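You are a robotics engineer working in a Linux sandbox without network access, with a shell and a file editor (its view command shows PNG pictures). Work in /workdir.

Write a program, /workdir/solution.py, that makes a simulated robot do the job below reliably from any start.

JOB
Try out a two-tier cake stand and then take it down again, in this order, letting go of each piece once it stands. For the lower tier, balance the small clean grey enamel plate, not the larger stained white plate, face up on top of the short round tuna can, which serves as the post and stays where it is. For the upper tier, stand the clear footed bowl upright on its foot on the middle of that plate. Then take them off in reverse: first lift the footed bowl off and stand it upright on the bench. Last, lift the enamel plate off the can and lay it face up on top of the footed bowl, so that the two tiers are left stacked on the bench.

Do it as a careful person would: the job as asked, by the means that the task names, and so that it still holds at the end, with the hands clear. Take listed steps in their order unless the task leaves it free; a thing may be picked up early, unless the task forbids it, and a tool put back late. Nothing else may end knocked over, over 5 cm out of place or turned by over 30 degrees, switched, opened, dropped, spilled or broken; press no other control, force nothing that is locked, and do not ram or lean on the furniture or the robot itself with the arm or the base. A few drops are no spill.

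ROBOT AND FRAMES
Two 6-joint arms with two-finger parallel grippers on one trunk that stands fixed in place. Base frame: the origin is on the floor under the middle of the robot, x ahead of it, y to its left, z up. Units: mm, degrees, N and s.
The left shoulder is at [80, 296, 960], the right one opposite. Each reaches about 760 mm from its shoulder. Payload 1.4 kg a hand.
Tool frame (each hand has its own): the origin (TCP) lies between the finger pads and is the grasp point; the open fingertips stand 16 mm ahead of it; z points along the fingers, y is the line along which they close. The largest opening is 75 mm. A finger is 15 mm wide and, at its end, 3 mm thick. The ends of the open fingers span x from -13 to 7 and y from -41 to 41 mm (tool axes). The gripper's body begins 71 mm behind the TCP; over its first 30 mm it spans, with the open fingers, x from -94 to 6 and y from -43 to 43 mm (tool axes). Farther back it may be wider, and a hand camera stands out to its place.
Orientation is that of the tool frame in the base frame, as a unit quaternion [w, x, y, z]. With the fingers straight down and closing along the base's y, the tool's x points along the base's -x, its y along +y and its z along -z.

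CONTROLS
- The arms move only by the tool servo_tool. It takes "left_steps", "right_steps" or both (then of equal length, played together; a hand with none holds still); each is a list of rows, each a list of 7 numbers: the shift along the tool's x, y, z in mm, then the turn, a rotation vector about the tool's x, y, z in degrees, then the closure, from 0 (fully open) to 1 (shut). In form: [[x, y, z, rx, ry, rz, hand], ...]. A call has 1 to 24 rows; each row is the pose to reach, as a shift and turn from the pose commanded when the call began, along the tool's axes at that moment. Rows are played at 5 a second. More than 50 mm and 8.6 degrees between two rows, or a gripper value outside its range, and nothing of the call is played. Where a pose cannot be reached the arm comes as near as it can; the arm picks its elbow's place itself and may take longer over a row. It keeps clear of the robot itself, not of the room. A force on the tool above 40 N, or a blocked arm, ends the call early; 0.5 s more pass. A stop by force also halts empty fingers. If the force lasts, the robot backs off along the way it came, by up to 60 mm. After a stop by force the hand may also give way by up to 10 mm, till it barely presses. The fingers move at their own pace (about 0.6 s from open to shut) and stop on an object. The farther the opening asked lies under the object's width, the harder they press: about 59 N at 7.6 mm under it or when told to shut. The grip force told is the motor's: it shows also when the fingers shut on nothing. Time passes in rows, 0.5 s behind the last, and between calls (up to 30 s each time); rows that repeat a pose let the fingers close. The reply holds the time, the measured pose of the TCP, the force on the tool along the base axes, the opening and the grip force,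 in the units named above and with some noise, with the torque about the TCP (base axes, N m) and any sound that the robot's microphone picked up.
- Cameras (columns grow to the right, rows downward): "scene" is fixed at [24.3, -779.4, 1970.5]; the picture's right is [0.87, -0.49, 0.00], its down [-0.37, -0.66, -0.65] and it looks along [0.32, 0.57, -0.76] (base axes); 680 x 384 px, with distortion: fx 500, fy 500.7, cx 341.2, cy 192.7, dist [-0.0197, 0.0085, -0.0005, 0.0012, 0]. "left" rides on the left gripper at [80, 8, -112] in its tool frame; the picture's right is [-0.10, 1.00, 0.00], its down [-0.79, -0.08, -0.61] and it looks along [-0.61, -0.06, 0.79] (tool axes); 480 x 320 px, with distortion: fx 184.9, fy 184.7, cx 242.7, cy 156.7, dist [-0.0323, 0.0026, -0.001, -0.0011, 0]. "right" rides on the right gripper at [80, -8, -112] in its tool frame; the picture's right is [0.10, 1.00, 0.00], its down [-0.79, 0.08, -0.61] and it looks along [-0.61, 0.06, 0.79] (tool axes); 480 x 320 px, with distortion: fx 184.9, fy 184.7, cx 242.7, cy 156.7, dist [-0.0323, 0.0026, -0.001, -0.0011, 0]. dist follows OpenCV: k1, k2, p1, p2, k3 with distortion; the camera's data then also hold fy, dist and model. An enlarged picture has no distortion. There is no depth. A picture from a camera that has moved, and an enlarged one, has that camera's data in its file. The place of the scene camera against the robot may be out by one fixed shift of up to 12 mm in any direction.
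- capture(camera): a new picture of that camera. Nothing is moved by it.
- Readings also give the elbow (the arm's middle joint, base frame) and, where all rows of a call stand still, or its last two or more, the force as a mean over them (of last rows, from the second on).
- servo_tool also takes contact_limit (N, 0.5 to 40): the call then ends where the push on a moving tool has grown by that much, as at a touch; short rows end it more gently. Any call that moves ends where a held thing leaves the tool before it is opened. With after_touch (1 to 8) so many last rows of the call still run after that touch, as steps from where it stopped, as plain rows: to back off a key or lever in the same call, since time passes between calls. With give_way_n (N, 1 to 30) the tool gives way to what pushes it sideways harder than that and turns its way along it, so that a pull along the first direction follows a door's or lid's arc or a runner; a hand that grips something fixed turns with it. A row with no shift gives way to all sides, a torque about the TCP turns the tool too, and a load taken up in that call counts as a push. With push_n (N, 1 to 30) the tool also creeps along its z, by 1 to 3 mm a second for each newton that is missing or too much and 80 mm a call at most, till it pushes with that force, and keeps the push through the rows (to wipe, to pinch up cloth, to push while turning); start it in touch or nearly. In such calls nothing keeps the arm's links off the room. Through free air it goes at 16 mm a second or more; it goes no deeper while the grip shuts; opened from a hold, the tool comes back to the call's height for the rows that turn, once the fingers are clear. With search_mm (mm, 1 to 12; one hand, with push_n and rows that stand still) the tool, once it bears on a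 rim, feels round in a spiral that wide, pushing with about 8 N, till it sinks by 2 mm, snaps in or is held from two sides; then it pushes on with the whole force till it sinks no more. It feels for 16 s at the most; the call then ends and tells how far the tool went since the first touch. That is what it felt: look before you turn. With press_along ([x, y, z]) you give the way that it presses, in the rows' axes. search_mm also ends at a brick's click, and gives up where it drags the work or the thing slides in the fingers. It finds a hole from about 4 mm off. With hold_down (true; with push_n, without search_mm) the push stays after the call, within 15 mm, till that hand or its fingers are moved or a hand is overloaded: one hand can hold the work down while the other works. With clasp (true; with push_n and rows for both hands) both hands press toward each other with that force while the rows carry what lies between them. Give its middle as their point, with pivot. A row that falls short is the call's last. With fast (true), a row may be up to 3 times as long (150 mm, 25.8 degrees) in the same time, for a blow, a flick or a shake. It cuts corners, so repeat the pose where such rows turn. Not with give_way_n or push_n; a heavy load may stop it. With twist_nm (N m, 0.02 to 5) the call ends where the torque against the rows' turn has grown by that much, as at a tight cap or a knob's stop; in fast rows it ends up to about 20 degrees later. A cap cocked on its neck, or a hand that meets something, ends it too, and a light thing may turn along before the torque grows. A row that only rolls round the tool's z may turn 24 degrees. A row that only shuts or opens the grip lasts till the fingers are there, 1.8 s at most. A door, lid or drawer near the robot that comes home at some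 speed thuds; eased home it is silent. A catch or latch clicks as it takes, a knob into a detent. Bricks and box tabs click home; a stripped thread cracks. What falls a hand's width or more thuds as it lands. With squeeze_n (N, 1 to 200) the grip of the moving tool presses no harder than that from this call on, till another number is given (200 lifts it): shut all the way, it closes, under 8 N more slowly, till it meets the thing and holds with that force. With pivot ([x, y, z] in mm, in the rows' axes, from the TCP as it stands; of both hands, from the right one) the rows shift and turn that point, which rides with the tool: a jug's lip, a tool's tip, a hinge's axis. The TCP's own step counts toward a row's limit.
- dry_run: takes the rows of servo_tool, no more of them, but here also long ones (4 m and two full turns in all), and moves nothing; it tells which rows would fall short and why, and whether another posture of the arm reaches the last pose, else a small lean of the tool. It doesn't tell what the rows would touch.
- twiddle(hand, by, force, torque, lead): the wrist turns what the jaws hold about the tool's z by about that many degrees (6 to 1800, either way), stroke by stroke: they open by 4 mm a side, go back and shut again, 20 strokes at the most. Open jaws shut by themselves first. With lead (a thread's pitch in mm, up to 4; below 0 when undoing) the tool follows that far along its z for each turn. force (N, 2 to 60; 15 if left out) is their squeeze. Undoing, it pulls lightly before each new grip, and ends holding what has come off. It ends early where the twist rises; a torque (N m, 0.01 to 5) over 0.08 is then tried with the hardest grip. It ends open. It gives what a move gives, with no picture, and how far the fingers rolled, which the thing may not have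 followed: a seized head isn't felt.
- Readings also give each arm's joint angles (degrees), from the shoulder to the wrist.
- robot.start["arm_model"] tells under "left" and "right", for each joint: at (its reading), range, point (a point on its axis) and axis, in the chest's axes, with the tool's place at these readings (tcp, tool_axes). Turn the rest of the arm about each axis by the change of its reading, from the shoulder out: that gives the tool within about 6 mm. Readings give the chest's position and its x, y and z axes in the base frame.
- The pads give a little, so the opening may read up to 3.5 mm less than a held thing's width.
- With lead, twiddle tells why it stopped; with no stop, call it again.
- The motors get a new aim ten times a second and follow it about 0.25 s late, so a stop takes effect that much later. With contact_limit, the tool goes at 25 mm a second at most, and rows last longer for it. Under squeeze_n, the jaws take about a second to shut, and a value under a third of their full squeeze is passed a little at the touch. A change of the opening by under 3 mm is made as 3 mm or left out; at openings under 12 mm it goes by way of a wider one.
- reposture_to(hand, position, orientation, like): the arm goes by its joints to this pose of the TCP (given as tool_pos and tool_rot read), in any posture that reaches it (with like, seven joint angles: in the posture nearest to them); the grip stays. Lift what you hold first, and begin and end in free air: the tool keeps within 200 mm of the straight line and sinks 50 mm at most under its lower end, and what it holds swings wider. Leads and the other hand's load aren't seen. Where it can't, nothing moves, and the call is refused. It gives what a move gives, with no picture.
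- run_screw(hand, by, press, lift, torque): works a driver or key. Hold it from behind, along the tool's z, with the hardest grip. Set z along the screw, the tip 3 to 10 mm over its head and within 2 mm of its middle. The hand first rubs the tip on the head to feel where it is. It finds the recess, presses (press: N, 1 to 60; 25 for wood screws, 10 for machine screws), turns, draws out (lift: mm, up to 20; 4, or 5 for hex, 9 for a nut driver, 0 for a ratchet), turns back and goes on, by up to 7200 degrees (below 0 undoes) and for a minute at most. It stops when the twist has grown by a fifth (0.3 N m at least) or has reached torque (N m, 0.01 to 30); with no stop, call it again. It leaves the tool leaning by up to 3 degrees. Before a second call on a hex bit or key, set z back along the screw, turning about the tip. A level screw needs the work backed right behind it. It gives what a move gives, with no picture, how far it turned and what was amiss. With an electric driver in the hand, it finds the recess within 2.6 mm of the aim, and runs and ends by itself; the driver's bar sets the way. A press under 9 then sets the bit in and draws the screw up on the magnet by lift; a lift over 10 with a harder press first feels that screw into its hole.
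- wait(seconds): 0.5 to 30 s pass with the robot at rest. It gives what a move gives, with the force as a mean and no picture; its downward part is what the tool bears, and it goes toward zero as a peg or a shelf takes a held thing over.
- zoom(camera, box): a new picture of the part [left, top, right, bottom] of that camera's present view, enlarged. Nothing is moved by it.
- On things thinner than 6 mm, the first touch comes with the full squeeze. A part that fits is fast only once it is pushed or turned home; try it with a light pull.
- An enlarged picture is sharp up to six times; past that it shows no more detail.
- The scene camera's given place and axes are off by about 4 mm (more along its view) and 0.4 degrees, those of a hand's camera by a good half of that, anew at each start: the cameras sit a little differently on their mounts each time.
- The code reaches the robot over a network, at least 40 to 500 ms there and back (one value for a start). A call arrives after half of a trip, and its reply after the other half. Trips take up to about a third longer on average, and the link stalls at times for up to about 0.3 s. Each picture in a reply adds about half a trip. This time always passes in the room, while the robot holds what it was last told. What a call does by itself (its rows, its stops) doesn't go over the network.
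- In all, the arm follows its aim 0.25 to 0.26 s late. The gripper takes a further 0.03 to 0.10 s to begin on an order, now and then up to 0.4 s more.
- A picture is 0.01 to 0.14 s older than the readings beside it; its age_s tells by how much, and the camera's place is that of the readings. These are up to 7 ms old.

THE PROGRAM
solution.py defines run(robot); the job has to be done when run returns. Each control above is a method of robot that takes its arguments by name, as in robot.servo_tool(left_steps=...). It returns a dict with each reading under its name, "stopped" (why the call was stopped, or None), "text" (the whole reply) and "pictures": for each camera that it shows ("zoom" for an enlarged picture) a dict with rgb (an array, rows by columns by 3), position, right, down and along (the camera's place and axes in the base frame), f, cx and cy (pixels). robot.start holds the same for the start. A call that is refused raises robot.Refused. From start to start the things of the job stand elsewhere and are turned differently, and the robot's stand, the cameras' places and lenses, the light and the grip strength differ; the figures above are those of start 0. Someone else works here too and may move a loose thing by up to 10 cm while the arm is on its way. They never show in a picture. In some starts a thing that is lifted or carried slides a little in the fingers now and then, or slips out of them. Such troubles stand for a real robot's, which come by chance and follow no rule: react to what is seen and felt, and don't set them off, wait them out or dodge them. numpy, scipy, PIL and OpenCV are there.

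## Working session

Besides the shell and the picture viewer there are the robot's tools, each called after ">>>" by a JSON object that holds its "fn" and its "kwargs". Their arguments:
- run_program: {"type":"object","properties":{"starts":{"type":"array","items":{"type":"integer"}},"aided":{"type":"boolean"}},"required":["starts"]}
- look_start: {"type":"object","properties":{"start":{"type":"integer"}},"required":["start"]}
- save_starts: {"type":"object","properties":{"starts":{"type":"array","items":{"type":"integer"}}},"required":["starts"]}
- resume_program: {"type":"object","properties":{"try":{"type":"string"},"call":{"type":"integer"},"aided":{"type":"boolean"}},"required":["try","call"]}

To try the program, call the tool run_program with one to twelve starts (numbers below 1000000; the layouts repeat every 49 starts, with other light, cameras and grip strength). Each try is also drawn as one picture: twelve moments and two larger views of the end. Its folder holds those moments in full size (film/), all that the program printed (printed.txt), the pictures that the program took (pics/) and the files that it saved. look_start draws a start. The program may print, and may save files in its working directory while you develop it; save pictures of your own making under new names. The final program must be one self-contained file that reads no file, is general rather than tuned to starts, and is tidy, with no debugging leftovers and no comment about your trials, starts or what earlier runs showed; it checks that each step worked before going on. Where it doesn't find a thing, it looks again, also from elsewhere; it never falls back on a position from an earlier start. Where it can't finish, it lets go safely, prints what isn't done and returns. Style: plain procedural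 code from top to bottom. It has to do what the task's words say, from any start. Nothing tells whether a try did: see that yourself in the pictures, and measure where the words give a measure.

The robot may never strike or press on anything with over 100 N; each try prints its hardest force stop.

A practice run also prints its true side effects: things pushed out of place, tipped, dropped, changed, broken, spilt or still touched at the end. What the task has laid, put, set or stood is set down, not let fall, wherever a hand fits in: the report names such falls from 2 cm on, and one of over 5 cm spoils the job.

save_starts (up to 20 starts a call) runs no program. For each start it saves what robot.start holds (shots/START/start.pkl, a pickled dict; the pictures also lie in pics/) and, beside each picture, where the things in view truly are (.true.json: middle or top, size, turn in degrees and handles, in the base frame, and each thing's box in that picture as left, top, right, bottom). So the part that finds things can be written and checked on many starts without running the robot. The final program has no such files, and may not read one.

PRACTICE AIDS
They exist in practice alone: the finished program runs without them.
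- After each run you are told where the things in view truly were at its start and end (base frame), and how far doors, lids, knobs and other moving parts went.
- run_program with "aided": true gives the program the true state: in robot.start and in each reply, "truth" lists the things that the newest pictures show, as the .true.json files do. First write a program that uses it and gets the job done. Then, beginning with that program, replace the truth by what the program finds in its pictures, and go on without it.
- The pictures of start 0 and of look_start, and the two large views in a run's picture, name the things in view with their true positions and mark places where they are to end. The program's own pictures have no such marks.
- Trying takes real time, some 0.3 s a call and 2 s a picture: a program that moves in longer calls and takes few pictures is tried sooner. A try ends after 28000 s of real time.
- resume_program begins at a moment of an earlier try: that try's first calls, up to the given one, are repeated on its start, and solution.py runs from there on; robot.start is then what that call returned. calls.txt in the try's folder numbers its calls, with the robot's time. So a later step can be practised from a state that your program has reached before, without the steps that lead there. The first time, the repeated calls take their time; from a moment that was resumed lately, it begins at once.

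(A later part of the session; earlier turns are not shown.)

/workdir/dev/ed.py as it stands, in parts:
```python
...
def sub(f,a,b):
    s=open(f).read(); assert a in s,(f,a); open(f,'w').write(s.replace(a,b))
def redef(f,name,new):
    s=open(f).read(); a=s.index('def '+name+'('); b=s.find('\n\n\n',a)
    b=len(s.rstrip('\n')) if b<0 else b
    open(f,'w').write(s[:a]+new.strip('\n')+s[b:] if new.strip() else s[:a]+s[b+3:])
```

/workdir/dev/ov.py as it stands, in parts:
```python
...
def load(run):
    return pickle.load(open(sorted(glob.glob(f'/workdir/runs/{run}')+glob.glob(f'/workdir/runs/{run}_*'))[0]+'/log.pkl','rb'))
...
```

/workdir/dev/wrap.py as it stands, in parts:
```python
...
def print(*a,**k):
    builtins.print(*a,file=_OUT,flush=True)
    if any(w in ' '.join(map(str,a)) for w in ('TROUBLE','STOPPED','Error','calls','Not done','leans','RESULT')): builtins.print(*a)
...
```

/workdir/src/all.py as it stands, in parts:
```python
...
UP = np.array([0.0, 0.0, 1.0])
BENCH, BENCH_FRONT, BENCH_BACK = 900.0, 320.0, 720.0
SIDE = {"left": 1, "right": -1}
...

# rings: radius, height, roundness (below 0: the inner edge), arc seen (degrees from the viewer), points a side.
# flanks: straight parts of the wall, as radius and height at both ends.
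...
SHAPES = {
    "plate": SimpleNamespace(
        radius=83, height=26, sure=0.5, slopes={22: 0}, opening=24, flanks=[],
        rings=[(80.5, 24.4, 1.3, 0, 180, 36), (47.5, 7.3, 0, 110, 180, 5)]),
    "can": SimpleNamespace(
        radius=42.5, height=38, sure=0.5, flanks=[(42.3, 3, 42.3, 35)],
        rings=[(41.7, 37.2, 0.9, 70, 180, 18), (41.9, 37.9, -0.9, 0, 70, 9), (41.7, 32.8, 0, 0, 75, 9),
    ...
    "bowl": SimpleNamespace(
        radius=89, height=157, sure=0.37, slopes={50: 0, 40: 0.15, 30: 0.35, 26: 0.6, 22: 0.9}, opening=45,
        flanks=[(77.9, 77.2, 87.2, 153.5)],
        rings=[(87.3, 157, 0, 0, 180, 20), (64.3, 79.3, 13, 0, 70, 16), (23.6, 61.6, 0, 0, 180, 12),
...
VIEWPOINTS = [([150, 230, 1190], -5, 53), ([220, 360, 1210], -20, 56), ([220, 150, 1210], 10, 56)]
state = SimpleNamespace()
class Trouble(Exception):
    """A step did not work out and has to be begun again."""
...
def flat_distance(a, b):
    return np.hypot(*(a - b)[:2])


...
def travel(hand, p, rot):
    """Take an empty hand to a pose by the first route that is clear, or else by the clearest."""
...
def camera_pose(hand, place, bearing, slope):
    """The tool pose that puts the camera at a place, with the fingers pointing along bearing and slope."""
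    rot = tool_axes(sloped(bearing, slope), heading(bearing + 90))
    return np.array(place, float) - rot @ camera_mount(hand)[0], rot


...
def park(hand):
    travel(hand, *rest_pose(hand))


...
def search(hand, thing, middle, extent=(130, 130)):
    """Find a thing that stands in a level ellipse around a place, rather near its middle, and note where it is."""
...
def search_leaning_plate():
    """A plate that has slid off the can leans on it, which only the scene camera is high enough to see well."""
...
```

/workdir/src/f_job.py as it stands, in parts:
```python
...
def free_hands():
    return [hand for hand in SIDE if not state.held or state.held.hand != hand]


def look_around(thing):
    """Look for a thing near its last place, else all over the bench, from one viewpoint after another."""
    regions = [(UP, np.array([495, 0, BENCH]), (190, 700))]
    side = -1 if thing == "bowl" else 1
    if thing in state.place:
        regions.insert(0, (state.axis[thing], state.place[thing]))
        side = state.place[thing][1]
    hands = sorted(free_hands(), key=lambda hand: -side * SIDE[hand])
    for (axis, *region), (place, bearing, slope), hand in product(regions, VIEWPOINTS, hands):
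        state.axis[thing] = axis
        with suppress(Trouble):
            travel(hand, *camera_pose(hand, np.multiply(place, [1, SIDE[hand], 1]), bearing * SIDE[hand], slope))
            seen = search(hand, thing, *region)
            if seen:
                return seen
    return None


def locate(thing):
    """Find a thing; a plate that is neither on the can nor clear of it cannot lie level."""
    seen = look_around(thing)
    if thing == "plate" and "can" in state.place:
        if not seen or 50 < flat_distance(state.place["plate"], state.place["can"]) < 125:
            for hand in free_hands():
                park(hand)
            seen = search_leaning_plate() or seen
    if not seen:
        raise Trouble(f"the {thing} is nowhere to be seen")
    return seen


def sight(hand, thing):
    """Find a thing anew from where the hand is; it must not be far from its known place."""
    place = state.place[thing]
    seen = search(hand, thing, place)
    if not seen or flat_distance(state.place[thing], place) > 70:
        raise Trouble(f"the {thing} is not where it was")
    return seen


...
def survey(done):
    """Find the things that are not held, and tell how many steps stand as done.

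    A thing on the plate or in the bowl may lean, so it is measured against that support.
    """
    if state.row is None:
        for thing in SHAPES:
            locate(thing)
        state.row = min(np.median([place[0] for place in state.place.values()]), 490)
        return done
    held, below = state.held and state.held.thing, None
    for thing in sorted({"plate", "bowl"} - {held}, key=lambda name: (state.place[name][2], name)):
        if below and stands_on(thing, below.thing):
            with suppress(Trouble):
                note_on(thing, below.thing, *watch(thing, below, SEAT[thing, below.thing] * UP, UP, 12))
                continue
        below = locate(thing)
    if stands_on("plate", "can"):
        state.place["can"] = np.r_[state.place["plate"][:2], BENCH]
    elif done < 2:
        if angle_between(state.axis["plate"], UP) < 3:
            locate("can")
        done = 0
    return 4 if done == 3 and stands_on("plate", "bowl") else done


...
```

```bash
cd /workdir; cat dev/x3.py; ls runs/048*; ls shots | head -80 | tr '\n' ' '; cat shots/20/pics/*scene*.true.json 2>/dev/null | head -60
```

```text
def run(robot):
    robot=_Spy(robot)
    try:
        begin(robot); recover(); survey(0)
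        rng=np.random.default_rng(int(abs(robot.start['pictures']['scene']['position'][0])*10))
        b,d=rng.uniform(0,360),rng.uniform(55,100)
        while flat_distance(state.place['can']+d*heading(b),state.place['bowl'])<190 or (state.place['can']+d*heading(b))[0]<state.row-50: b=rng.uniform(0,360)
        builtins.print('lean bearing %.0f d %.0f'%(b,d))
        can=np.r_[TRUTH['can']['centre'][:2],900.]
        plan=plan_move('plate',state.place['plate'],[can+38*UP+d*heading(b)]); take(plan); carry(plan,plan.goal)
        hover(plan,950); let_go(plan,60); state.place['plate']=state.place['can']+38*UP
        for _ in range(4):
            try:
                recover(); survey(0); plate_on_can(); break
            except Trouble: pass
        finish()
    except Exception: builtins.print(traceback.format_exc())
    t=open('trace.txt').read().split('\n'); builtins.print('\n'.join(' '.join(l.split())[:170] for l in t if 'leaning' in l or 'plan_move' in l or 'take w' in l or 'sight' in l and 'plate [' in l))
    pickle.dump(LOG,open('log.pkl','wb'))
runs/048_start0:
calls.txt
film
film.png
log.pkl
pics
printed.txt
solution.py
trace.txt

runs/048_start14:
calls.txt
film
film.png
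log.pkl
pics
printed.txt
solution.py
trace.txt

runs/048_start20:
calls.txt
film
film.png
log.pkl
pics
printed.txt
solution.py
trace.txt

runs/048_start28:
calls.txt
film
film.png
log.pkl
pics
printed.txt
solution.py
trace.txt

runs/048_start33:
calls.txt
film
film.png
log.pkl
pics
printed.txt
solution.py
trace.txt

runs/048_start7:
calls.txt
film
film.png
log.pkl
pics
printed.txt
solution.py
trace.txt
0 1 10 11 12 13 14 15 16 17 18 19 2 20 21 22 23 24 25 26 27 28 29 3 30 31 32 33 34 35 36 37 38 39 4 40 41 42 43 44 45 46 47 48 49 5 50 51 52 53 54 55 56 57 58 59 6 7 8 9 {"time_s": 0.0, "things": [{"name": "enamel plate", "centre": [457.0, 87.0, 913.0], "size": [166.0, 166.0, 26.0], "yaw": 99.0, "tilt": 0, "foot_top_z": [900.0, 926.0], "box": [330, 105, 394, 166]}, {"name": "can of tuna", "centre": [537.0, -102.0, 919.0], "size": [85.0, 85.0, 38.0], "yaw": 99.0, "tilt": 0, "foot_top_z": [900.0, 938.0], "box": [384, 187, 421, 223]}, {"name": "footed trifle bowl", "centre": [403.0, -292.0, 978.0], "size": [179.0, 175.0, 157.0], "yaw": 164.0, "tilt": 0, "foot_top_z": [900.0, 1057.0], "box": [314, 246, 400, 334]}, {"name": "tiled bench", "top": [710.0, -30.0, 900.0], "size": [1360.0, 740.0], "yaw": -90.0}, {"name": "mug", "centre": [650.0, 270.0, 947.0], "size": [116.0, 78.0, 95.0], "yaw": -120.0, "tilt": 0, "foot_top_z": [900.0, 995.0], "handles": [[623.0, 224.0, 955.0]], "box": [415, 29, 452, 77]}, {"name": "towel drawer", "centre": [536.0, 295.0, 746.0], "handles": [[315.0, 295.0, 774.0]], "moves": "slides", "axis": [-1.0, 0.0, 0.0], "now": 0.0, "shut_open": [0.0, 380.0]}, {"name": "cutlery drawer", "centre": [536.0, -355.0, 746.0], "handles": [[315.0, -355.0, 774.0]], "moves": "slides", "axis": [-1.0, 0.0, 0.0], "now": 0.1, "shut_open": [0.0, 380.0]}, {"name": "toaster browning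 dial", "centre": [682.0, 500.0, 938.0], "handles": [[681.0, 500.0, 938.0]], "moves": "turns", "axis": [1.0, 0.0, 0.0], "pivot": [688.0, 500.0, 938.0], "now": 100.0, "shut_open": [0.0, 250.0]}]}
```

```bash
cd /workdir && cat dev/wrap.py dev/sum.sh dev/res.py dev/tr.sh dev/ed.py build.sh; ls dev
```

```text
# ======================= DEV WRAPPER
import pickle, traceback, time as _time, builtins
_OUT=open('trace.txt','w')
def print(*a,**k):
    builtins.print(*a,file=_OUT,flush=True)
    if any(w in ' '.join(map(str,a)) for w in ('TROUBLE','STOPPED','Error','calls','Not done','leans','RESULT')): builtins.print(*a)
LOG=[]; TRUTH={}
NAMES={'enamel plate':'plate','can of tuna':'can','footed trifle bowl':'bowl'}
np.set_printoptions(precision=1,suppress=True,linewidth=220)
class _Spy:
    def __init__(s,r): s._r=r; s.start=r.start; s.Refused=r.Refused; s.n=0;s.t0=0; s.note(r.start)
    def note(s,rep):
        s.fresh={NAMES[t['name']]:t for t in rep.get('truth',[]) or [] if t['name'] in NAMES}; TRUTH.update(s.fresh); s.time=rep.get('time')
    def __getattr__(s,k):
        f=getattr(s._r,k)
        def g(**kw):
            rep=f(**kw); s.n+=1; s.note(rep)
            LOG.append(dict(kind='call',n=s.n,name=k,r={a:b for a,b in rep.items() if a not in('pictures','text','truth')},cmd=dict(getattr(state,'command',{})),closure=dict(getattr(state,'closure',{}))))
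            if rep.get('stopped'): print('   [%d] STOPPED'%s.n,rep['stopped'])
            if 'sound' in rep and rep['sound']: print('   [%d] sound'%s.n,rep['sound'])
            return rep
        return g
_take_picture=take_picture
def take_picture(hand,*a,**k):
    p=_take_picture(hand,*a,**k); p['n']=state.robot.n
    LOG.append(dict(kind='pic',n=p['n'],hand=hand,pic={a:b for a,b in p.items() if a not in('edges','hidden')},truth=dict(state.robot.fresh),reading=dict(state.reading),stage=list(STAGE)))
    return p
_fit=fit
def fit(picture,thing,*a,**k):
    s=_fit(picture,thing,*a,**k)
    LOG.append(dict(kind='fit',n=picture['n'],thing=thing,base=s.base,axis=s.axis,score=s.score,args=a))
    return s
STAGE=[]
def _tr(n):
    t=TRUTH.get(n)
    return '' if not t else '%s c%s t%s z%s'%(n,np.array(t['centre']),t['tilt'],t['foot_top_z'][0])
def _trace(name,show):
    f=globals().get(name)
    if f is None: return
    def g(*a,**k):
        STAGE.append(name)
        try:
            out=f(*a,**k)
        except Trouble as e:
            if not getattr(e,'told',0): e.told=1; print('[%d] TROUBLE in'%state.robot.n,'/'.join(STAGE),':',e)
            raise
        finally: STAGE.pop()
        t=show(out,*a,**k)
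        if t: print('[%d]'%state.robot.n,name,t)
        return out
    globals()[name]=g
def _rel(a,b,o):
    if a in state.robot.fresh and b in TRUTH:
        A,B=TRUTH[a],TRUTH[b]; true=np.subtract(A['centre'],B['centre'])+SHAPES[b].height/2*UP-SHAPES[a].height/2*o[1]
        return 'TRUE %s tilt %s err %s'%(true.round(),A['tilt'],(o[0]-true).round())+(' bowlyaw %d'%B['yaw'] if b=='bowl' else '')
    return ''
def _lastfits(k): return ' '.join('%s %.2f'%(e['thing'],e['score']) for e in [e for e in LOG if e['kind']=='fit'][-k:])
_trace('locate',lambda o,t,*a:'%s %s%s | %s | %s'%(t,state.place[t],' h%.0f %.2f'%(o.height,o.score),_lastfits(1),_tr(t)))
_trace('sight',lambda o,h,t,*a:'%s %s %s lean %.1f h %.0f| %.2f | %s'%(h,t,state.place[t],angle_between(o.axis,UP),o.height,o.score,_tr(t)))
_trace('search_leaning_plate',lambda o:'%s %s axis %s tilt %.0f | %s | %s'%(o and round(o.score,2),state.place['plate'],state.axis['plate']*100,angle_between(state.axis['plate'],UP),_lastfits(6),_tr('plate')))
_take=take
def take(o):
    if not state.held: print('[%d]'%state.robot.n,'plan_move','%s %s side %d slope %d bearing %s merit %.2f'%(o.thing,o.hand,o.grip.side,o.grip.slope,o.bearing,o.merit))
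    _take(o)
def _view(o,p):
    h=OTHER[p.hand];d=p.goal+SHAPES[p.thing].height/2*UP-o[0]-o[1]@camera_mount(h)[0]
    return '%s bearing %.0f slope %.0f dist %.0f'%(h,bearing_of(d),90-angle_between(-unit(d),UP),np.linalg.norm(d))
_trace('plan_watch',_view)
_trace('take',lambda o,p:'w %.1f'%opening(p.hand))
_trace('carry',lambda o,p,*a:'w %.1f bearing %.0f'%(opening(p.hand),p.bearing)+_peek())
_trace('watch',lambda o,t,b,*a,**k:'%s tilt %.1f | %s | %s'%(o[0],angle_between(o[1],UP),_lastfits(2),_rel(t,b.thing,o)))
_trace('look_again',lambda o,p,*a:'%.2f lean %.1f h %.0f'%(o.score,angle_between(o.axis,UP),o.height))
def _peek():
    if 'bowl_on_bench' not in STAGE or 'truth' not in state.robot.start: return ''
    state.robot.capture(camera='scene'); return ' held %s | %s'%(held_base(state.held),_tr('bowl'))
_trace('lower_till_it_rests',lambda o,h,*a:'z %.1f cmd %.1f'%(measured(h)[0][2],state.command[h][0][2])+_peek())
def _depth(o,p,*a): print('DEPTH',(o[0]+PLATE_TOP*o[1])[2],p.bearing)
_trace('wedge',_depth)
for _n in ('let_go','plate_on_can','bowl_on_plate','bowl_on_bench','plate_on_bowl','align','travel','recover','survey','press_level'): _trace(_n,lambda *a,**k:None)
_run=run
def run(robot):
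    try: _run(_Spy(robot))
    except Exception: print(traceback.format_exc() if not isinstance(__import__('sys').exc_info()[1],Trouble) else '')
    finally:
        print('calls',state.robot.n,'time',state.robot.time,'cpu %.0f'%_time.process_time())
        pickle.dump(LOG,open('log.pkl','wb'))
#!/bin/sh
cd /workdir; python dev/res.py $1 | sed -e 's/D1[0-9.]*@[-0-9]*([0-9,t]*) //g;s/D1[0-9.]*@[-0-9]* //g;s/ e([-0-9,]*)//g;s/true//g;s/w[0-9.]* w/w/g' | tr -d '\n' | sed -e "s/$1_/\n/g;s/  *\[[0-9]*\] / |/g" | cut -c1-400; echo
# one line per key event of runs
import sys,glob,re
for pat in sys.argv[1:]:
  for d in sorted(glob.glob(f'/workdir/runs/{pat}*')):
    T=open(d+'/trace.txt').read().split('\n');out=[]
    def tv(l):
        m=re.search(r'TRUE \[(.*?)\] tilt (\d+) err \[(.*?)\]',l)
        if m: return 'true(%s)t%s e(%s)'%(','.join(x.rstrip('.') for x in m[1].split()),m[2],','.join(x.rstrip('.') for x in m[3].split()))
        m=re.search(r'watch \[(.*?)\] tilt ([\d.]+)',l)
        return 'seen(%s)t%s'%(','.join('%.0f'%float(x) for x in m[1].split()),m[2]) if m else '?'
    for i,l in enumerate(T):
        if 'plan_move' in l: w=l.split();out.append('\n  %s %s %s%s/%s'%(w[0],w[2],w[3][0],w[5],w[7]))
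        elif ' take w' in l or ' carry w' in l: out.append('w'+l.split()[3])
        elif 'TROUBLE' in l: out.append('!'+l.split()[0]+l.split(' in ')[1].split(' ')[0].split('/')[-1])
        elif 'DEPTH' in l: out.append('D%.1f@%.0f'%(float(l.split()[1]),float(l.split()[2]))+(re.sub(r'true\(.*?,.*?,(.*?)\)t(\d+).*',r'(\1,t\2)',tv(T[i-1])) if 'TRUE' in T[i-1] else ''))
        elif 'lower_till' in l and 'bowl c' in l: out.append('bench '+l.split('] ')[-1].split()[0])
        elif ' watch ' in l and (i+1==len(T) or not any(k in T[i+1] for k in(' watch ','lower_till','DEPTH'))): out.append(tv(l))
    print(d.split('/')[-1],' '.join(out))
#!/bin/sh
# compact trace: dev/tr.sh RUN from to
awk -v a=$2 -v b=$3 '{n=$1;gsub(/[][]/,"",n)} n+0>=a&&n+0<=b||/DEPTH/&&p{print;p=1} n+0>b{p=0}' /workdir/runs/$1/trace.txt | sed -e 's/  */ /g;s/\[ /[/g;s/\. /  /g;s/\.\]/]/g;s/  */ /g;s/ tilt / t/g;s/lower_till_it_rests/lower/;s/| plate 0/p/;s/| bowl 0/b/;s/ plate 0\./ p./;s/ bowl 0\./ b./;s/ can 0\./ c./' | grep -v "^Looking" | cut -c1-130
import os
os.chdir('/workdir')
def sub(f,a,b):
    s=open(f).read(); assert a in s,(f,a); open(f,'w').write(s.replace(a,b))
def redef(f,name,new):
    s=open(f).read(); a=s.index('def '+name+'('); b=s.find('\n\n\n',a)
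    b=len(s.rstrip('\n')) if b<0 else b
    open(f,'w').write(s[:a]+new.strip('\n')+s[b:] if new.strip() else s[:a]+s[b+3:])
#!/bin/sh
cd /workdir
cat src/[a-z]_*.py > src/all.py
if [ "$1" = final ]; then cp src/all.py solution.py; else cat src/all.py dev/wrap.py $1 > solution.py; fi
python -c "import ast;ast.parse(open('solution.py').read())" && wc -l src/all.py
b1.pkl
b1s.py
bench1.py
bench2.py
bench3.py
bowlcal.py
bowlcal2.py
calib.py
calls.py
collect.py
d_see_old.py
data.py
e1.py
e2.py
ed.py
fr.py
kin.py
lab.py
labels.pkl
lib0.py
low.py
mont.py
moves.py
ov.py
pics.py
plans.py
refit.py
res.py
rz.py
show.py
slopes.py
stat.py
sum.sh
t1.py
t2.py
t3.py
tab.py
tr.sh
vis.py
vz.py
wrap.py
wser.py
x.py
x2.py
x3.py
```

```bash
cd /workdir && cut -c1-200 runs/048_start20/trace.txt | head -40; python - <<'E'
import json,glob,numpy as np
rows=[]
for s in range(49):
    seen={}
    for f in glob.glob(f'shots/{s}/pics/*.true.json'):
        for t in json.load(open(f))['things']:
            seen[t['name']]=t
    o=[(n,t['centre'],t['size']) for n,t in seen.items() if 'plate' in n and n!='enamel plate' or 'stain' in n]
    print(s,seen['enamel plate']['centre'][:2],seen['can of tuna']['centre'][:2],seen['footed trifle bowl']['centre'][:2],o)
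E
```

```text
[3] locate plate [450.2  91.9 900. ] h902 0.84 | plate 0.84 | plate c[457.  87. 913.] t0 z900.0
[5] locate can [540.  -96.6 900. ] h901 0.61 | can 0.61 | can c[ 537. -102.  919.] t0 z900.0
[8] locate bowl [ 398.1 -289.8  900. ] h901 0.56 | bowl 0.56 | bowl c[ 403. -292.  978.] t0 z900.0
[8] plan_move plate left side -1 slope 22 bearing -40.0 merit 0.34
[13] sight left plate [451.5  88.9 900. ] lean 0.6 h 903| 0.75 | plate c[457.  87. 913.] t0 z900.0
[16] look_again 0.65 lean 0.1 h 901
[21] take w 3.6
[24] carry w 3.6 bearing -40
[33] locate bowl [ 398.4 -289.3  900. ] h900 0.55 | bowl 0.55 | bowl c[ 403. -292.  978.] t0 z900.0
[73] locate plate [ 598.  -522.4  900. ] h916 0.53 | plate 0.10 | plate c[ 592. -159.  933.] t28 z867.0
[75] locate can [ 542.  -111.6  900. ] h897 0.66 | can 0.66 | can c[ 537. -102.  919.] t0 z900.0
[75] plan_move plate right side -1 slope 22 bearing 0.0 merit 1.31
[81] sight right plate [ 607.3 -566.8  900. ] lean 6.4 h 920| 0.82 | plate c[ 592. -159.  933.] t28 z867.0
[84] look_again 0.79 lean 6.6 h 929
[87] look_again 0.79 lean 6.5 h 914
[92] TROUBLE in plate_on_can/take : the plate is not between the fingers
[99] locate bowl [ 399.1 -289.6  900. ] h900 0.55 | bowl 0.55 | bowl c[ 403. -292.  978.] t0 z900.0
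[104] locate plate [ 603.9 -522.7  900. ] h910 0.52 | plate 0.45 | plate c[ 592. -159.  933.] t28 z867.0
[106] locate can [ 541.1 -109.3  900. ] h897 0.68 | can 0.68 | can c[ 537. -102.  919.] t0 z900.0
[106] plan_move plate right side -1 slope 22 bearing 0.0 merit 1.28
[111] sight right plate [ 605.3 -568.8  900. ] lean 6.3 h 923| 0.83 | plate c[ 592. -159.  933.] t28 z867.0
[114] look_again 0.77 lean 6.7 h 928
[117] look_again 0.79 lean 6.6 h 914
[122] TROUBLE in plate_on_can/take : the plate is not between the fingers
[129] locate bowl [ 398.6 -289.4  900. ] h900 0.57 | bowl 0.57 | bowl c[ 403. -292.  978.] t0 z900.0
[134] locate plate [ 599.6 -520.5  900. ] h914 0.52 | plate 0.46 | plate c[ 592. -159.  933.] t28 z867.0
[137] locate can [ 541.5 -109.4  900. ] h898 0.66 | can 0.66 | can c[ 537. -102.  919.] t0 z900.0
[137] plan_move plate right side -1 slope 22 bearing 0.0 merit 1.26
[142] sight right plate [ 606.1 -566.5  900. ] lean 6.4 h 922| 0.82 | plate c[ 592. -159.  933.] t28 z867.0
[145] look_again 0.79 lean 6.6 h 928
[148] look_again 0.79 lean 6.5 h 914
[153] TROUBLE in plate_on_can/take : the plate is not between the fingers
[160] locate bowl [ 398.9 -289.4  900. ] h900 0.56 | bowl 0.56 | bowl c[ 403. -292.  978.] t0 z900.0
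[165] locate plate [ 610.7 -526.1  900. ] h904 0.51 | plate 0.46 | plate c[ 592. -159.  933.] t28 z867.0
[167] locate can [ 541.6 -109.1  900. ] h896 0.66 | can 0.66 | can c[ 537. -102.  919.] t0 z900.0
[167] plan_move plate right side -1 slope 22 bearing 0.0 merit 1.28
[172] sight right plate [ 606.4 -568.8  900. ] lean 6.3 h 923| 0.84 | plate c[ 592. -159.  933.] t28 z867.0
[175] look_again 0.80 lean 6.6 h 929
[178] look_again 0.79 lean 6.6 h 915
[183] TROUBLE in plate_on_can/take : the plate is not between the fingers
0 [454.0, 226.0] [429.0, -18.0] [465.0, -284.0] []
1 [522.0, 282.0] [567.0, -61.0] [510.0, -250.0] []
2 [538.0, 322.0] [496.0, 156.0] [557.0, -203.0] []
3 [458.0, 186.0] [424.0, -14.0] [515.0, -265.0] []
4 [470.0, 200.0] [437.0, -22.0] [523.0, -327.0] []
5 [496.0, 265.0] [430.0, 7.0] [538.0, -255.0] []
6 [449.0, 204.0] [485.0, -83.0] [462.0, -285.0] []
7 [456.0, 175.0] [550.0, -53.0] [499.0, -318.0] []
8 [516.0, 331.0] [507.0, 146.0] [543.0, -203.0] []
9 [382.0, 226.0] [514.0, 66.0] [445.0, -142.0] []
10 [541.0, 277.0] [526.0, 97.0] [505.0, -117.0] []
11 [509.0, 195.0] [409.0, -66.0] [473.0, -327.0] []
12 [501.0, 186.0] [578.0, 12.0] [473.0, -245.0] []
13 [460.0, 109.0] [480.0, -129.0] [482.0, -329.0] []
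14 [483.0, 247.0] [452.0, 37.0] [476.0, -272.0] []
15 [499.0, 298.0] [417.0, -5.0] [472.0, -241.0] []
16 [459.0, 243.0] [515.0, -41.0] [460.0, -224.0] []
17 [427.0, 177.0] [449.0, -23.0] [455.0, -247.0] []
18 [458.0, 203.0] [450.0, -1.0] [468.0, -321.0] []
19 [484.0, 90.0] [465.0, -171.0] [470.0, -410.0] []
20 [457.0, 87.0] [537.0, -102.0] [403.0, -292.0] []
21 [451.0, 178.0] [509.0, -7.0] [496.0, -351.0] []
22 [473.0, 271.0] [511.0, 6.0] [476.0, -259.0] []
23 [552.0, 297.0] [555.0, 107.0] [526.0, -165.0] []
24 [475.0, 280.0] [446.0, 11.0] [465.0, -207.0] []
25 [483.0, 166.0] [536.0, -78.0] [500.0, -320.0] []
26 [511.0, 112.0] [624.0, -240.0] [560.0, -400.0] []
27 [439.0, 213.0] [526.0, 2.0] [519.0, -234.0] []
28 [513.0, 242.0] [544.0, 35.0] [466.0, -215.0] []
29 [479.0, 257.0] [518.0, 0.0] [501.0, -226.0] []
30 [451.0, 256.0] [486.0, -62.0] [432.0, -239.0] []
31 [469.0, 188.0] [511.0, -32.0] [486.0, -279.0] []
32 [467.0, 187.0] [421.0, -116.0] [443.0, -340.0] []
33 [458.0, 190.0] [539.0, 4.0] [487.0, -339.0] []
34 [493.0, 70.0] [509.0, -85.0] [498.0, -355.0] []
35 [532.0, 366.0] [625.0, 114.0] [517.0, -158.0] []
36 [519.0, 311.0] [479.0, 101.0] [549.0, -110.0] []
37 [477.0, 137.0] [435.0, -80.0] [486.0, -275.0] []
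38 [441.0, 167.0] [533.0, -103.0] [493.0, -292.0] []
39 [479.0, 211.0] [446.0, -69.0] [459.0, -292.0] []
40 [465.0, 167.0] [545.0, -84.0] [435.0, -262.0] []
41 [533.0, 288.0] [470.0, -46.0] [471.0, -239.0] []
42 [486.0, 283.0] [483.0, 70.0] [517.0, -116.0] []
43 [517.0, 196.0] [465.0, 5.0] [480.0, -321.0] []
44 [423.0, 188.0] [481.0, 0.0] [446.0, -200.0] []
45 [468.0, 190.0] [493.0, -14.0] [503.0, -220.0] []
46 [511.0, 247.0] [572.0, 74.0] [524.0, -251.0] []
47 [463.0, 290.0] [572.0, 111.0] [494.0, -169.0] []
48 [478.0, 139.0] [546.0, -66.0] [480.0, -266.0] []
```

View /workdir/runs/048_start20/film.png

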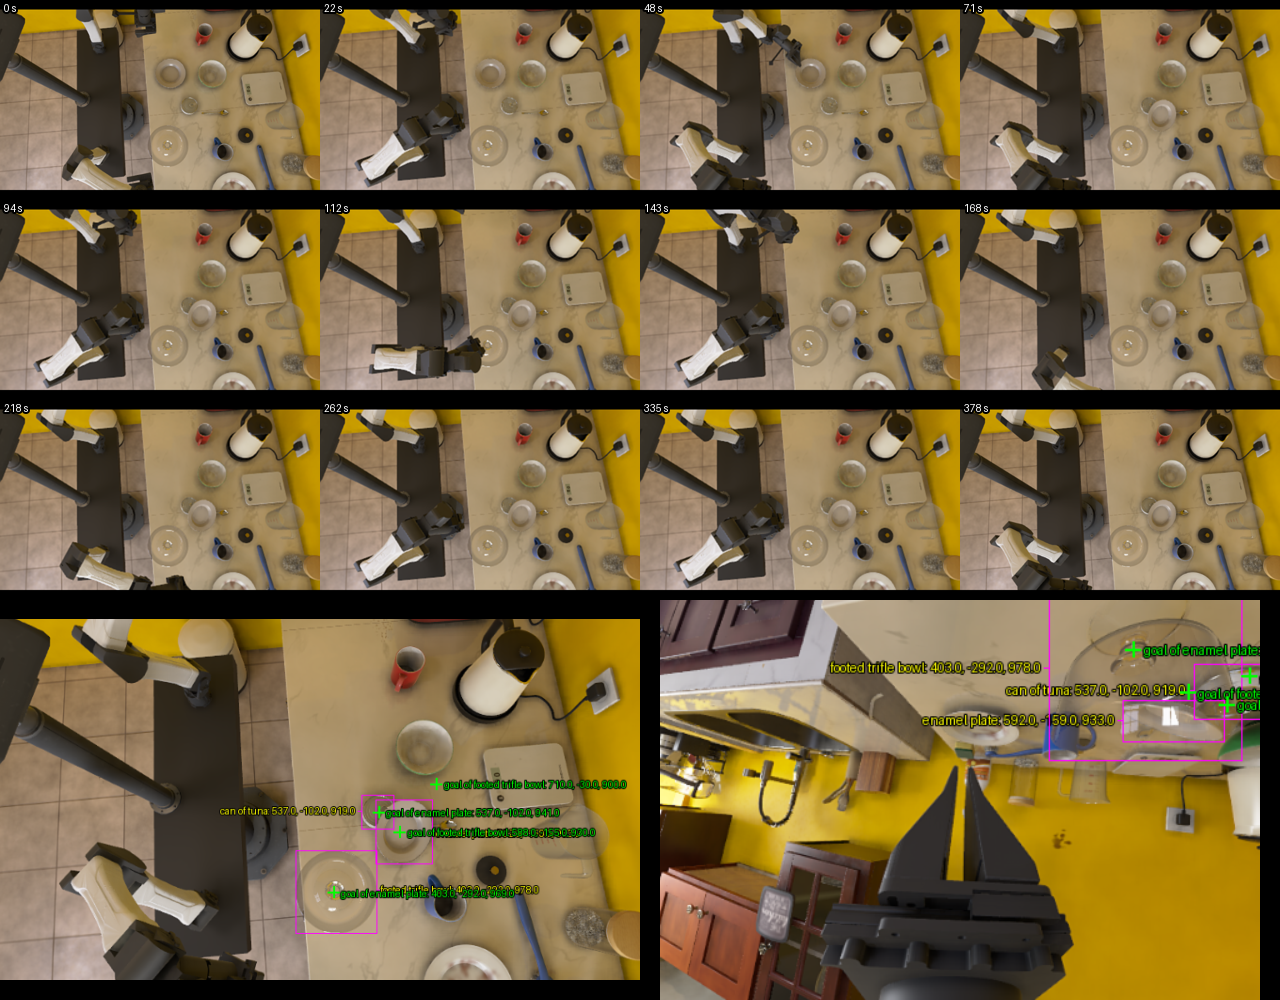

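```bash
cd /workdir && python - <<'E'
exec(open('dev/ed.py').read())
redef('src/f_job.py','look_around','''
def look_around(thing, middle, extent):
    """Look for a thing in a part of the bench, from one viewpoint after another."""
    hands = sorted(free_hands(), key=lambda hand: -middle[1] * SIDE[hand])
    for (place, bearing, slope), hand in product(VIEWPOINTS, hands):
        with suppress(Trouble):
            travel(hand, *camera_pose(hand, np.multiply(place, [1, SIDE[hand], 1]), bearing * SIDE[hand], slope))
            seen = search(hand, thing, middle, extent)
            if seen:
                return seen
    return None
''')
redef('src/f_job.py','locate','''
def locate(thing):
    """Find a thing near its last place, or at first on its side of the bench; failing that, farther afield.

    A plate that is neither on the can nor clear of it cannot lie level.
    """
    known = thing in state.place
    middle = state.place[thing] if known else np.array([BENCH_ROW, 150 * SHAPES[thing].side, BENCH])
    seen = look_around(thing, middle, (130, 130) if known else (190, 560))
    if thing == "plate" and "can" in state.place:
        if not seen or 50 < flat_distance(state.place["plate"], state.place["can"]) < 125:
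            for hand in free_hands():
                park(hand)
            seen = search_leaning_plate() or seen
    if not seen:
        state.axis[thing] = UP
        seen = look_around(thing, np.array([BENCH_ROW, middle[1], BENCH]), (190, 300 if known else 800))
    if not seen:
        raise Trouble(f"the {thing} is nowhere to be seen")
    return seen
''')
sub('src/a_head.py','BENCH, BENCH_FRONT, BENCH_BACK = 900.0, 320.0, 720.0','BENCH, BENCH_FRONT, BENCH_ROW, BENCH_BACK = 900.0, 320.0, 495.0, 720.0')
sub('src/a_head.py','radius=83, height=26, sure=0.5, slopes','radius=83, height=26, sure=0.5, side=1, slopes')
sub('src/a_head.py','radius=42.5, height=38, sure=0.5, flanks','radius=42.5, height=38, sure=0.5, side=0, flanks')
sub('src/a_head.py','radius=89, height=157, sure=0.37, slopes={50: 0, 40: 0.15, 30: 0.35, 26: 0.6, 22: 0.9}, opening=45,\n        flanks','radius=89, height=157, sure=0.37, side=-1, slopes={50: 0, 40: 0.15, 30: 0.35, 26: 0.6, 22: 0.9},\n        opening=45, flanks')
sub('src/a_head.py','# rings: radius','# sure: the share of the outline that has to lie on edges. side: of the bench, where a search begins (1 is left).\n# rings: radius')
sub('src/f_job.py','state.place.values()]), 490)','state.place.values()]), BENCH_ROW - 5)')
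E
./build.sh dev/x3.py; awk 'length>120' src/all.py
```

```text
1229 src/all.py
```

>>> {"fn": "run_program", "kwargs": {"starts": [20,26], "aided": true}}

```text
start 20: the program ran to its end; ended at 243 s after 119 calls; force stops 0; side effects: trifle bowl was dragged, not carried; picture: runs/049_start20/film.png
truly, at the start (base frame, mm): enamel plate middle [457.0, 87.0, 913.0], turned 99.0 degrees; can of tuna middle [537.0, -102.0, 919.0], turned 99.0 degrees; footed trifle bowl middle [403.0, -292.0, 978.0], turned 164.0 degrees; tiled bench top [710.0, -30.0, 900.0], turned -90.0 degrees; mug middle [650.0, 270.0, 947.0], turned -120.0 degrees; towel drawer middle [536.0, 295.0, 746.0], slid to 0.0 (shut 0.0, open 380.0); cutlery drawer middle [536.0, -355.0, 746.0], slid to 0.1 (shut 0.0, open 380.0); toaster browning dial middle [682.0, 500.0, 938.0], turned to 100.0 degrees (shut 0.0, open 250.0)
truly, at the end (base frame, mm): enamel plate middle [532.0, -102.0, 951.0], turned 112.0 degrees; can of tuna middle [537.0, -102.0, 919.0], turned 99.0 degrees; footed trifle bowl middle [451.0, -333.0, 978.0], turned 167.0 degrees; tiled bench top [710.0, -30.0, 900.0], turned -90.0 degrees
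truly, parts that move: towel drawer slides from 0 (shut) to 380 (open) mm: 0 at the start, 0 to 0 on the way, 0 at the end; cutlery drawer slides from 0 (shut) to 380 (open) mm: 0.1 at the start, 0.1 to 0.1 on the way, 0.1 at the end; toaster browning dial turns from 0 (shut) to 250 (open) degrees: 100 at the start, 100 to 100 on the way, 100 at the end; kitchen scale tare button slides from 0 (shut) to 2 (open) mm: -0 at the start, -0 to -0 on the way, -0 at the end; kettle lid turns from 0 (shut) to 82 (open) degrees: -0 at the start, -0 to -0 on the way, -0 at the end
lean bearing 313 d 81
[9] plan_move plate left side -1 slope 22 bearing -40.0 merit 0.34
[14] sight left plate [451.1 89.1 900. ] lean 0.6 h 903| 0.77 | plate c[457. 87. 913.] t0 z900.0
[22] take w 3.5
[71] search_leaning_plate 0.82 [ 587.4 -145.7 923.7] axis [ 30.1 -36.6 88.1] tilt 28 | plate 0.82 plate 0.80 plate 0.82 plate 0.81 plate 0.36 plate 0.82 | plate c[ 591. -
[71] plan_move plate right side -1 slope 22 bearing -30.0 merit 0.22
[75] sight right plate [ 587.4 -149.1 923.7] lean 31.0 h 912| 0.81 | plate c[ 591. -159. 933.] t28 z867.0
[83] take w 3.3

start 26: the program ran to its end; ended at 225 s after 115 calls; force stops 0; side effects: none; picture: runs/049_start26/film.png
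truly, at the start (base frame, mm): enamel plate middle [511.0, 112.0, 913.0], turned -20.0 degrees; can of tuna middle [624.0, -240.0, 919.0], turned -63.0 degrees; footed trifle bowl middle [560.0, -400.0, 978.0], turned -90.0 degrees; tiled bench top [810.0, -130.0, 900.0], turned -90.0 degrees; towel drawer middle [636.0, 195.0, 746.0], slid to 0.0 (shut 0.0, open 380.0); cutlery drawer middle [636.0, -455.0, 746.0], slid to 0.1 (shut 0.0, open 380.0)
truly, at the end (base frame, mm): enamel plate middle [623.0, -242.0, 951.0], turned -64.0 degrees; can of tuna middle [624.0, -241.0, 919.0], turned -62.0 degrees; footed trifle bowl middle [561.0, -402.0, 978.0], turned -92.0 degrees; tiled bench top [810.0, -130.0, 900.0], turned -90.0 degrees
truly, parts that move: towel drawer slides from 0 (shut) to 380 (open) mm: 0 at the start, 0 to 0 on the way, 0 at the end; cutlery drawer slides from 0 (shut) to 380 (open) mm: 0.1 at the start, 0.1 to 0.1 on the way, 0.1 at the end; toaster browning dial turns from 0 (shut) to 250 (open) degrees: 100 at the start, 100 to 100 on the way, 100 at the end; kitchen scale tare button slides from 0 (shut) to 2 (open) mm: -0 at the start, -0 to -0 on the way, -0 at the end; kettle lid turns from 0 (shut) to 82 (open) degrees: -0 at the start, -0 to -0 on the way, -0 at the end
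lean bearing 112 d 98
[73] TROUBLE in plate_on_can/sight : the can is not where it was
[17] plan_move plate left side 1 slope 22 bearing -25.0 merit 1.48
[22] sight left plate [511.7 117.8 900. ] lean 2.4 h 904| 0.85 | plate c[511. 112. 913.] t0 z900.0
[30] take w 3.8
[46] search_leaning_plate None [ 604. -114.4 938. ] axis [ 0. 0. 100.] tilt 0 | plate 0.37 plate 0.38 plate 0.45 plate 0.28 plate 0.35 plate 0.28 | plate c[ 601. -121. 91
[46] plan_move plate right side 1 slope 22 bearing 20.0 merit 1.52
[50] sight right plate [ 602.2 -116.8 938. ] lean 5.6 h 915| 0.86 | plate c[ 601. -121. 919.] t8 z891.0
[60] take w 3.6
[83] take w 3.6
```

```bash
cd /workdir && cut -c1-180 runs/049_start20/trace.txt | tail -22; cat dev/calls.py; python dev/calls.py 049_start20 right 70 100 | cut -c1-200
```

```text
[6] locate can [539.  -95.7 900. ] h902 0.62 | can 0.62 | can c[ 537. -102.  919.] t0 z900.0
[9] locate bowl [ 397.1 -289.6  900. ] h901 0.56 | bowl 0.56 | bowl c[ 403. -292.  978.] t0 z900.0
[9] plan_move plate left side -1 slope 22 bearing -40.0 merit 0.34
[14] sight left plate [451.1  89.1 900. ] lean 0.6 h 903| 0.77 | plate c[457.  87. 913.] t0 z900.0
[17] look_again 0.66 lean 0.6 h 901
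[22] take w 3.5
[25] carry w 3.5 bearing -40
[34] locate bowl [ 398.  -289.6  900. ] h900 0.55 | bowl 0.55 | bowl c[ 403. -292.  978.] t0 z900.0
[71] search_leaning_plate 0.82 [ 587.4 -145.7  923.7] axis [ 30.1 -36.6  88.1] tilt 28 | plate 0.82 plate 0.80 plate 0.82 plate 0.81 plate 0.36 plate 0.82 | plate c[ 591. -159.  93
[71] locate plate [ 587.4 -145.7  923.7] h1065 0.82 | plate 0.82 | plate c[ 591. -159.  933.] t28 z867.0
[71] plan_move plate right side -1 slope 22 bearing -30.0 merit 0.22
[75] sight right plate [ 587.4 -149.1  923.7] lean 31.0 h 912| 0.81 | plate c[ 591. -159.  933.] t28 z867.0
[78] look_again 0.78 lean 31.7 h 912
[83] take w 3.3
[89] carry w 3.3 bearing -15
[90] plan_watch left bearing -105 slope 22 dist 300
[94] sight left can [ 535.  -106.2  900. ] lean 1.5 h 893| 0.66 | can c[ 537. -102.  919.] t0 z900.0
[97] watch [ 6.5 21.9 85.4] tilt 0.4 | plate 0.68 can 0.60 | TRUE [ 6. 18. 83.] tilt 2 err [1. 4. 2.]
[100] watch [-7.6  2.8 53.7] tilt 0.1 | plate 0.78 can 0.49 | TRUE [-8. -0. 52.] tilt 1 err [0. 3. 2.]
[110] lower_till_it_rests z 954.9 cmd 952.6
[111] watch [-4.7  3.1 40.4] tilt 2.9 | plate 0.77 can 0.48 | TRUE [-5.  0. 39.] tilt 2 err [1. 3. 1.]
[115] watch [-4.2  4.1 39.7] tilt 1.3 | plate 0.84 can 0.47 | TRUE [-5.  0. 38.] tilt 0 err [1. 4. 2.]
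import sys
sys.path.insert(0,'/workdir/dev')
from ov import *
np.set_printoptions(precision=1,suppress=True,linewidth=220)
L=load(sys.argv[1]);h=sys.argv[2];a,b=int(sys.argv[3]),int(sys.argv[4])
C=[e for e in L if e['kind']=='call']
for i,e in enumerate(C):
    if a<=e['n']<=b:
        r=e['r']
        if h+'_tool_pos' not in r: continue
        state.reading=r;p,R=measured(h)
        cp,cR=C[min(i+1,len(C)-1)]['cmd'][h]
        print(e['n'],e['name'][:5],'p',p,'p-cmd',p-cp,'rot',np.degrees(turn_between(cR,R)),'w',r[h+'_width'],'F',r[h+'_force'],'M',r[h+'_moment'])
        for q in L:
            if q['kind']=='pic' and q['n']==e['n']: print('      ',{k:(t['centre'],t['tilt'],t['foot_top_z']) for k,t in q['truth'].items() if k in sys.argv[5:]})
70 servo p [ 235.2 -429.9 1167.6] p-cmd [-1.2  0.2  0.2] rot [-0.1  0.1 -0.2] w 6.2 F [2.1, 0.9, 1.6] M [0.03, 0.05, -0.09]
72 servo p [ 522.  -137.  1084.8] p-cmd [-1.4 -0.6  4.9] rot [ 1.1 -0.5 -0.1] w 6.2 F [0.9, -0.3, 1.2] M [0.05, 0.01, 0.01]
73 servo p [ 522.1 -136.8 1082.4] p-cmd [-1.3 -0.4  2.5] rot [ 0.7  0.  -0.1] w 45.2 F [-4.1, -4.0, -2.7] M [0.07, 0.05, 0.01]
76 servo p [ 500.6 -132.   998.2] p-cmd [ 2.  -2.5 -3.9] rot [-0.7  0.6 -0.4] w 45.2 F [4.0, 2.6, 1.5] M [-0.07, 0.04, 0.02]
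77 servo p [ 496.9 -129.7 1003.1] p-cmd [ 1.7 -2.2 -5.4] rot [-1.2  0.6 -0.2] w 45.2 F [7.0, 4.0, 1.7] M [-0.08, 0.07, 0.04]
79 servo p [ 496.7 -129.2 1002.6] p-cmd [ 0.4  0.1 -6.6] rot [-1.   0.5  0.1] w 45.2 F [1.5, 0.6, -0.8] M [-0.03, -0.01, -0.05]
80 servo p [ 496.6 -131.2 1007.7] p-cmd [-1.   0.5 -2.6] rot [-0.6  0.4  0. ] w 45.2 F [-1.5, -1.0, -0.9] M [-0.01, -0.03, 0.06]
81 servo p [ 521.2 -141.1  986.3] p-cmd [-1.5  0.3  8. ] rot [ 0.4 -0.7 -0.3] w 45.2 F [-1.4, 0.0, 1.8] M [-0.06, 0.01, -0.05]
82 servo p [ 522.6 -140.7  974.2] p-cmd [-0.6  0.5  6.6] rot [ 0.4 -0.6 -0.1] w 45.2 F [-0.3, -0.4, 1.0] M [0.03, 0.05, -0.04]
83 servo p [ 522.9 -141.1  974.7] p-cmd [-0.3  0.1  7.1] rot [ 0.3 -0.8 -0.1] w 3.3 F [-1.8, -0.8, 1.6] M [-0.01, 0.03, 0.03]
84 servo p [ 519.8 -142.2 1019.7] p-cmd [-3.4 -1.  -2.9] rot [-0.3  0.7  0. ] w 3.3 F [-3.6, -3.0, -3.1] M [0.01, 0.0, 0.0]
85 servo p [ 519.9 -141.9 1031.5] p-cmd [-3.3 -0.7 -2.4] rot [-0.1  0.7  0.1] w 3.3 F [-4.7, -3.1, -4.7] M [-0.01, -0.05, 0.04]
86 servo p [ 509.2 -125.1  992.2] p-cmd [ 0.5  0.2 -8.3] rot [0.5 1.9 0.9] w 3.3 F [2.9, 2.0, 0.4] M [0.11, 0.13, 0.03]
87 servo p [ 505.5 -125.2  994.6] p-cmd [  0.6   1.  -11.9] rot [0.  2.1 0.9] w 3.3 F [-0.1, -0.6, -2.2] M [0.1, 0.1, 0.08]
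88 servo p [ 505.7 -125.2 1017.6] p-cmd [  0.8   1.  -17.2] rot [-0.3  2.5  0.8] w 3.3 F [1.0, 0.0, -3.8] M [0.1, 0.05, 0.06]
89 servo p [ 462.9  -75.  1024. ] p-cmd [  0.7  -1.1 -10.8] rot [-0.9  1.7 -0.2] w 3.3 F [4.1, 2.8, -1.9] M [0.0, 0.12, -0.02]
90 servo p [ 462.9  -74.2 1077. ] p-cmd [  0.7  -0.3 -16.1] rot [-1.1  1.8 -0. ] w 3.3 F [0.3, 0.1, -3.6] M [0.04, 0.01, -0.01]
91 servo p [ 462.8  -74.1 1077.8] p-cmd [  0.6  -0.2 -15.3] rot [-1.1  1.8 -0. ] w 3.3 F [0.7, -0.1, -2.7] M [0.05, 0.06, -0.03]
92 servo p [ 462.8  -74.  1078. ] p-cmd [  0.6  -0.1 -15.1] rot [-1.1  1.8 -0. ] w 3.3 F [1.3, 0.3, -2.9] M [0.1, 0.02, -0.02]
95 servo p [ 460.9  -75.2 1016.6] p-cmd [-1.3 -1.3 -0.8] rot [-0.   1.   0.1] w 3.3 F [0.3, 0.0, 1.6] M [-0.05, 0.1, -0.08]
96 servo p [ 460.9  -75.1 1002.1] p-cmd [-1.3 -1.2 -0.4] rot [-0.   1.   0.1] w 3.3 F [-0.6, -1.4, 1.2] M [-0.04, 0.12, -0.03]
98 servo p [447.  -93.4 963. ] p-cmd [ -1.9   0.8 -10. ] rot [-1.2  1.8  0.2] w 3.3 F [2.1, 3.6, -1.8] M [0.0, 0.1, -0.05]
99 servo p [447.5 -95.7 971.3] p-cmd [ -2.    0.5 -11.4] rot [-1.2  1.8  0.5] w 3.3 F [1.0, 2.3, -2.1] M [0.01, 0.08, -0.04]
```

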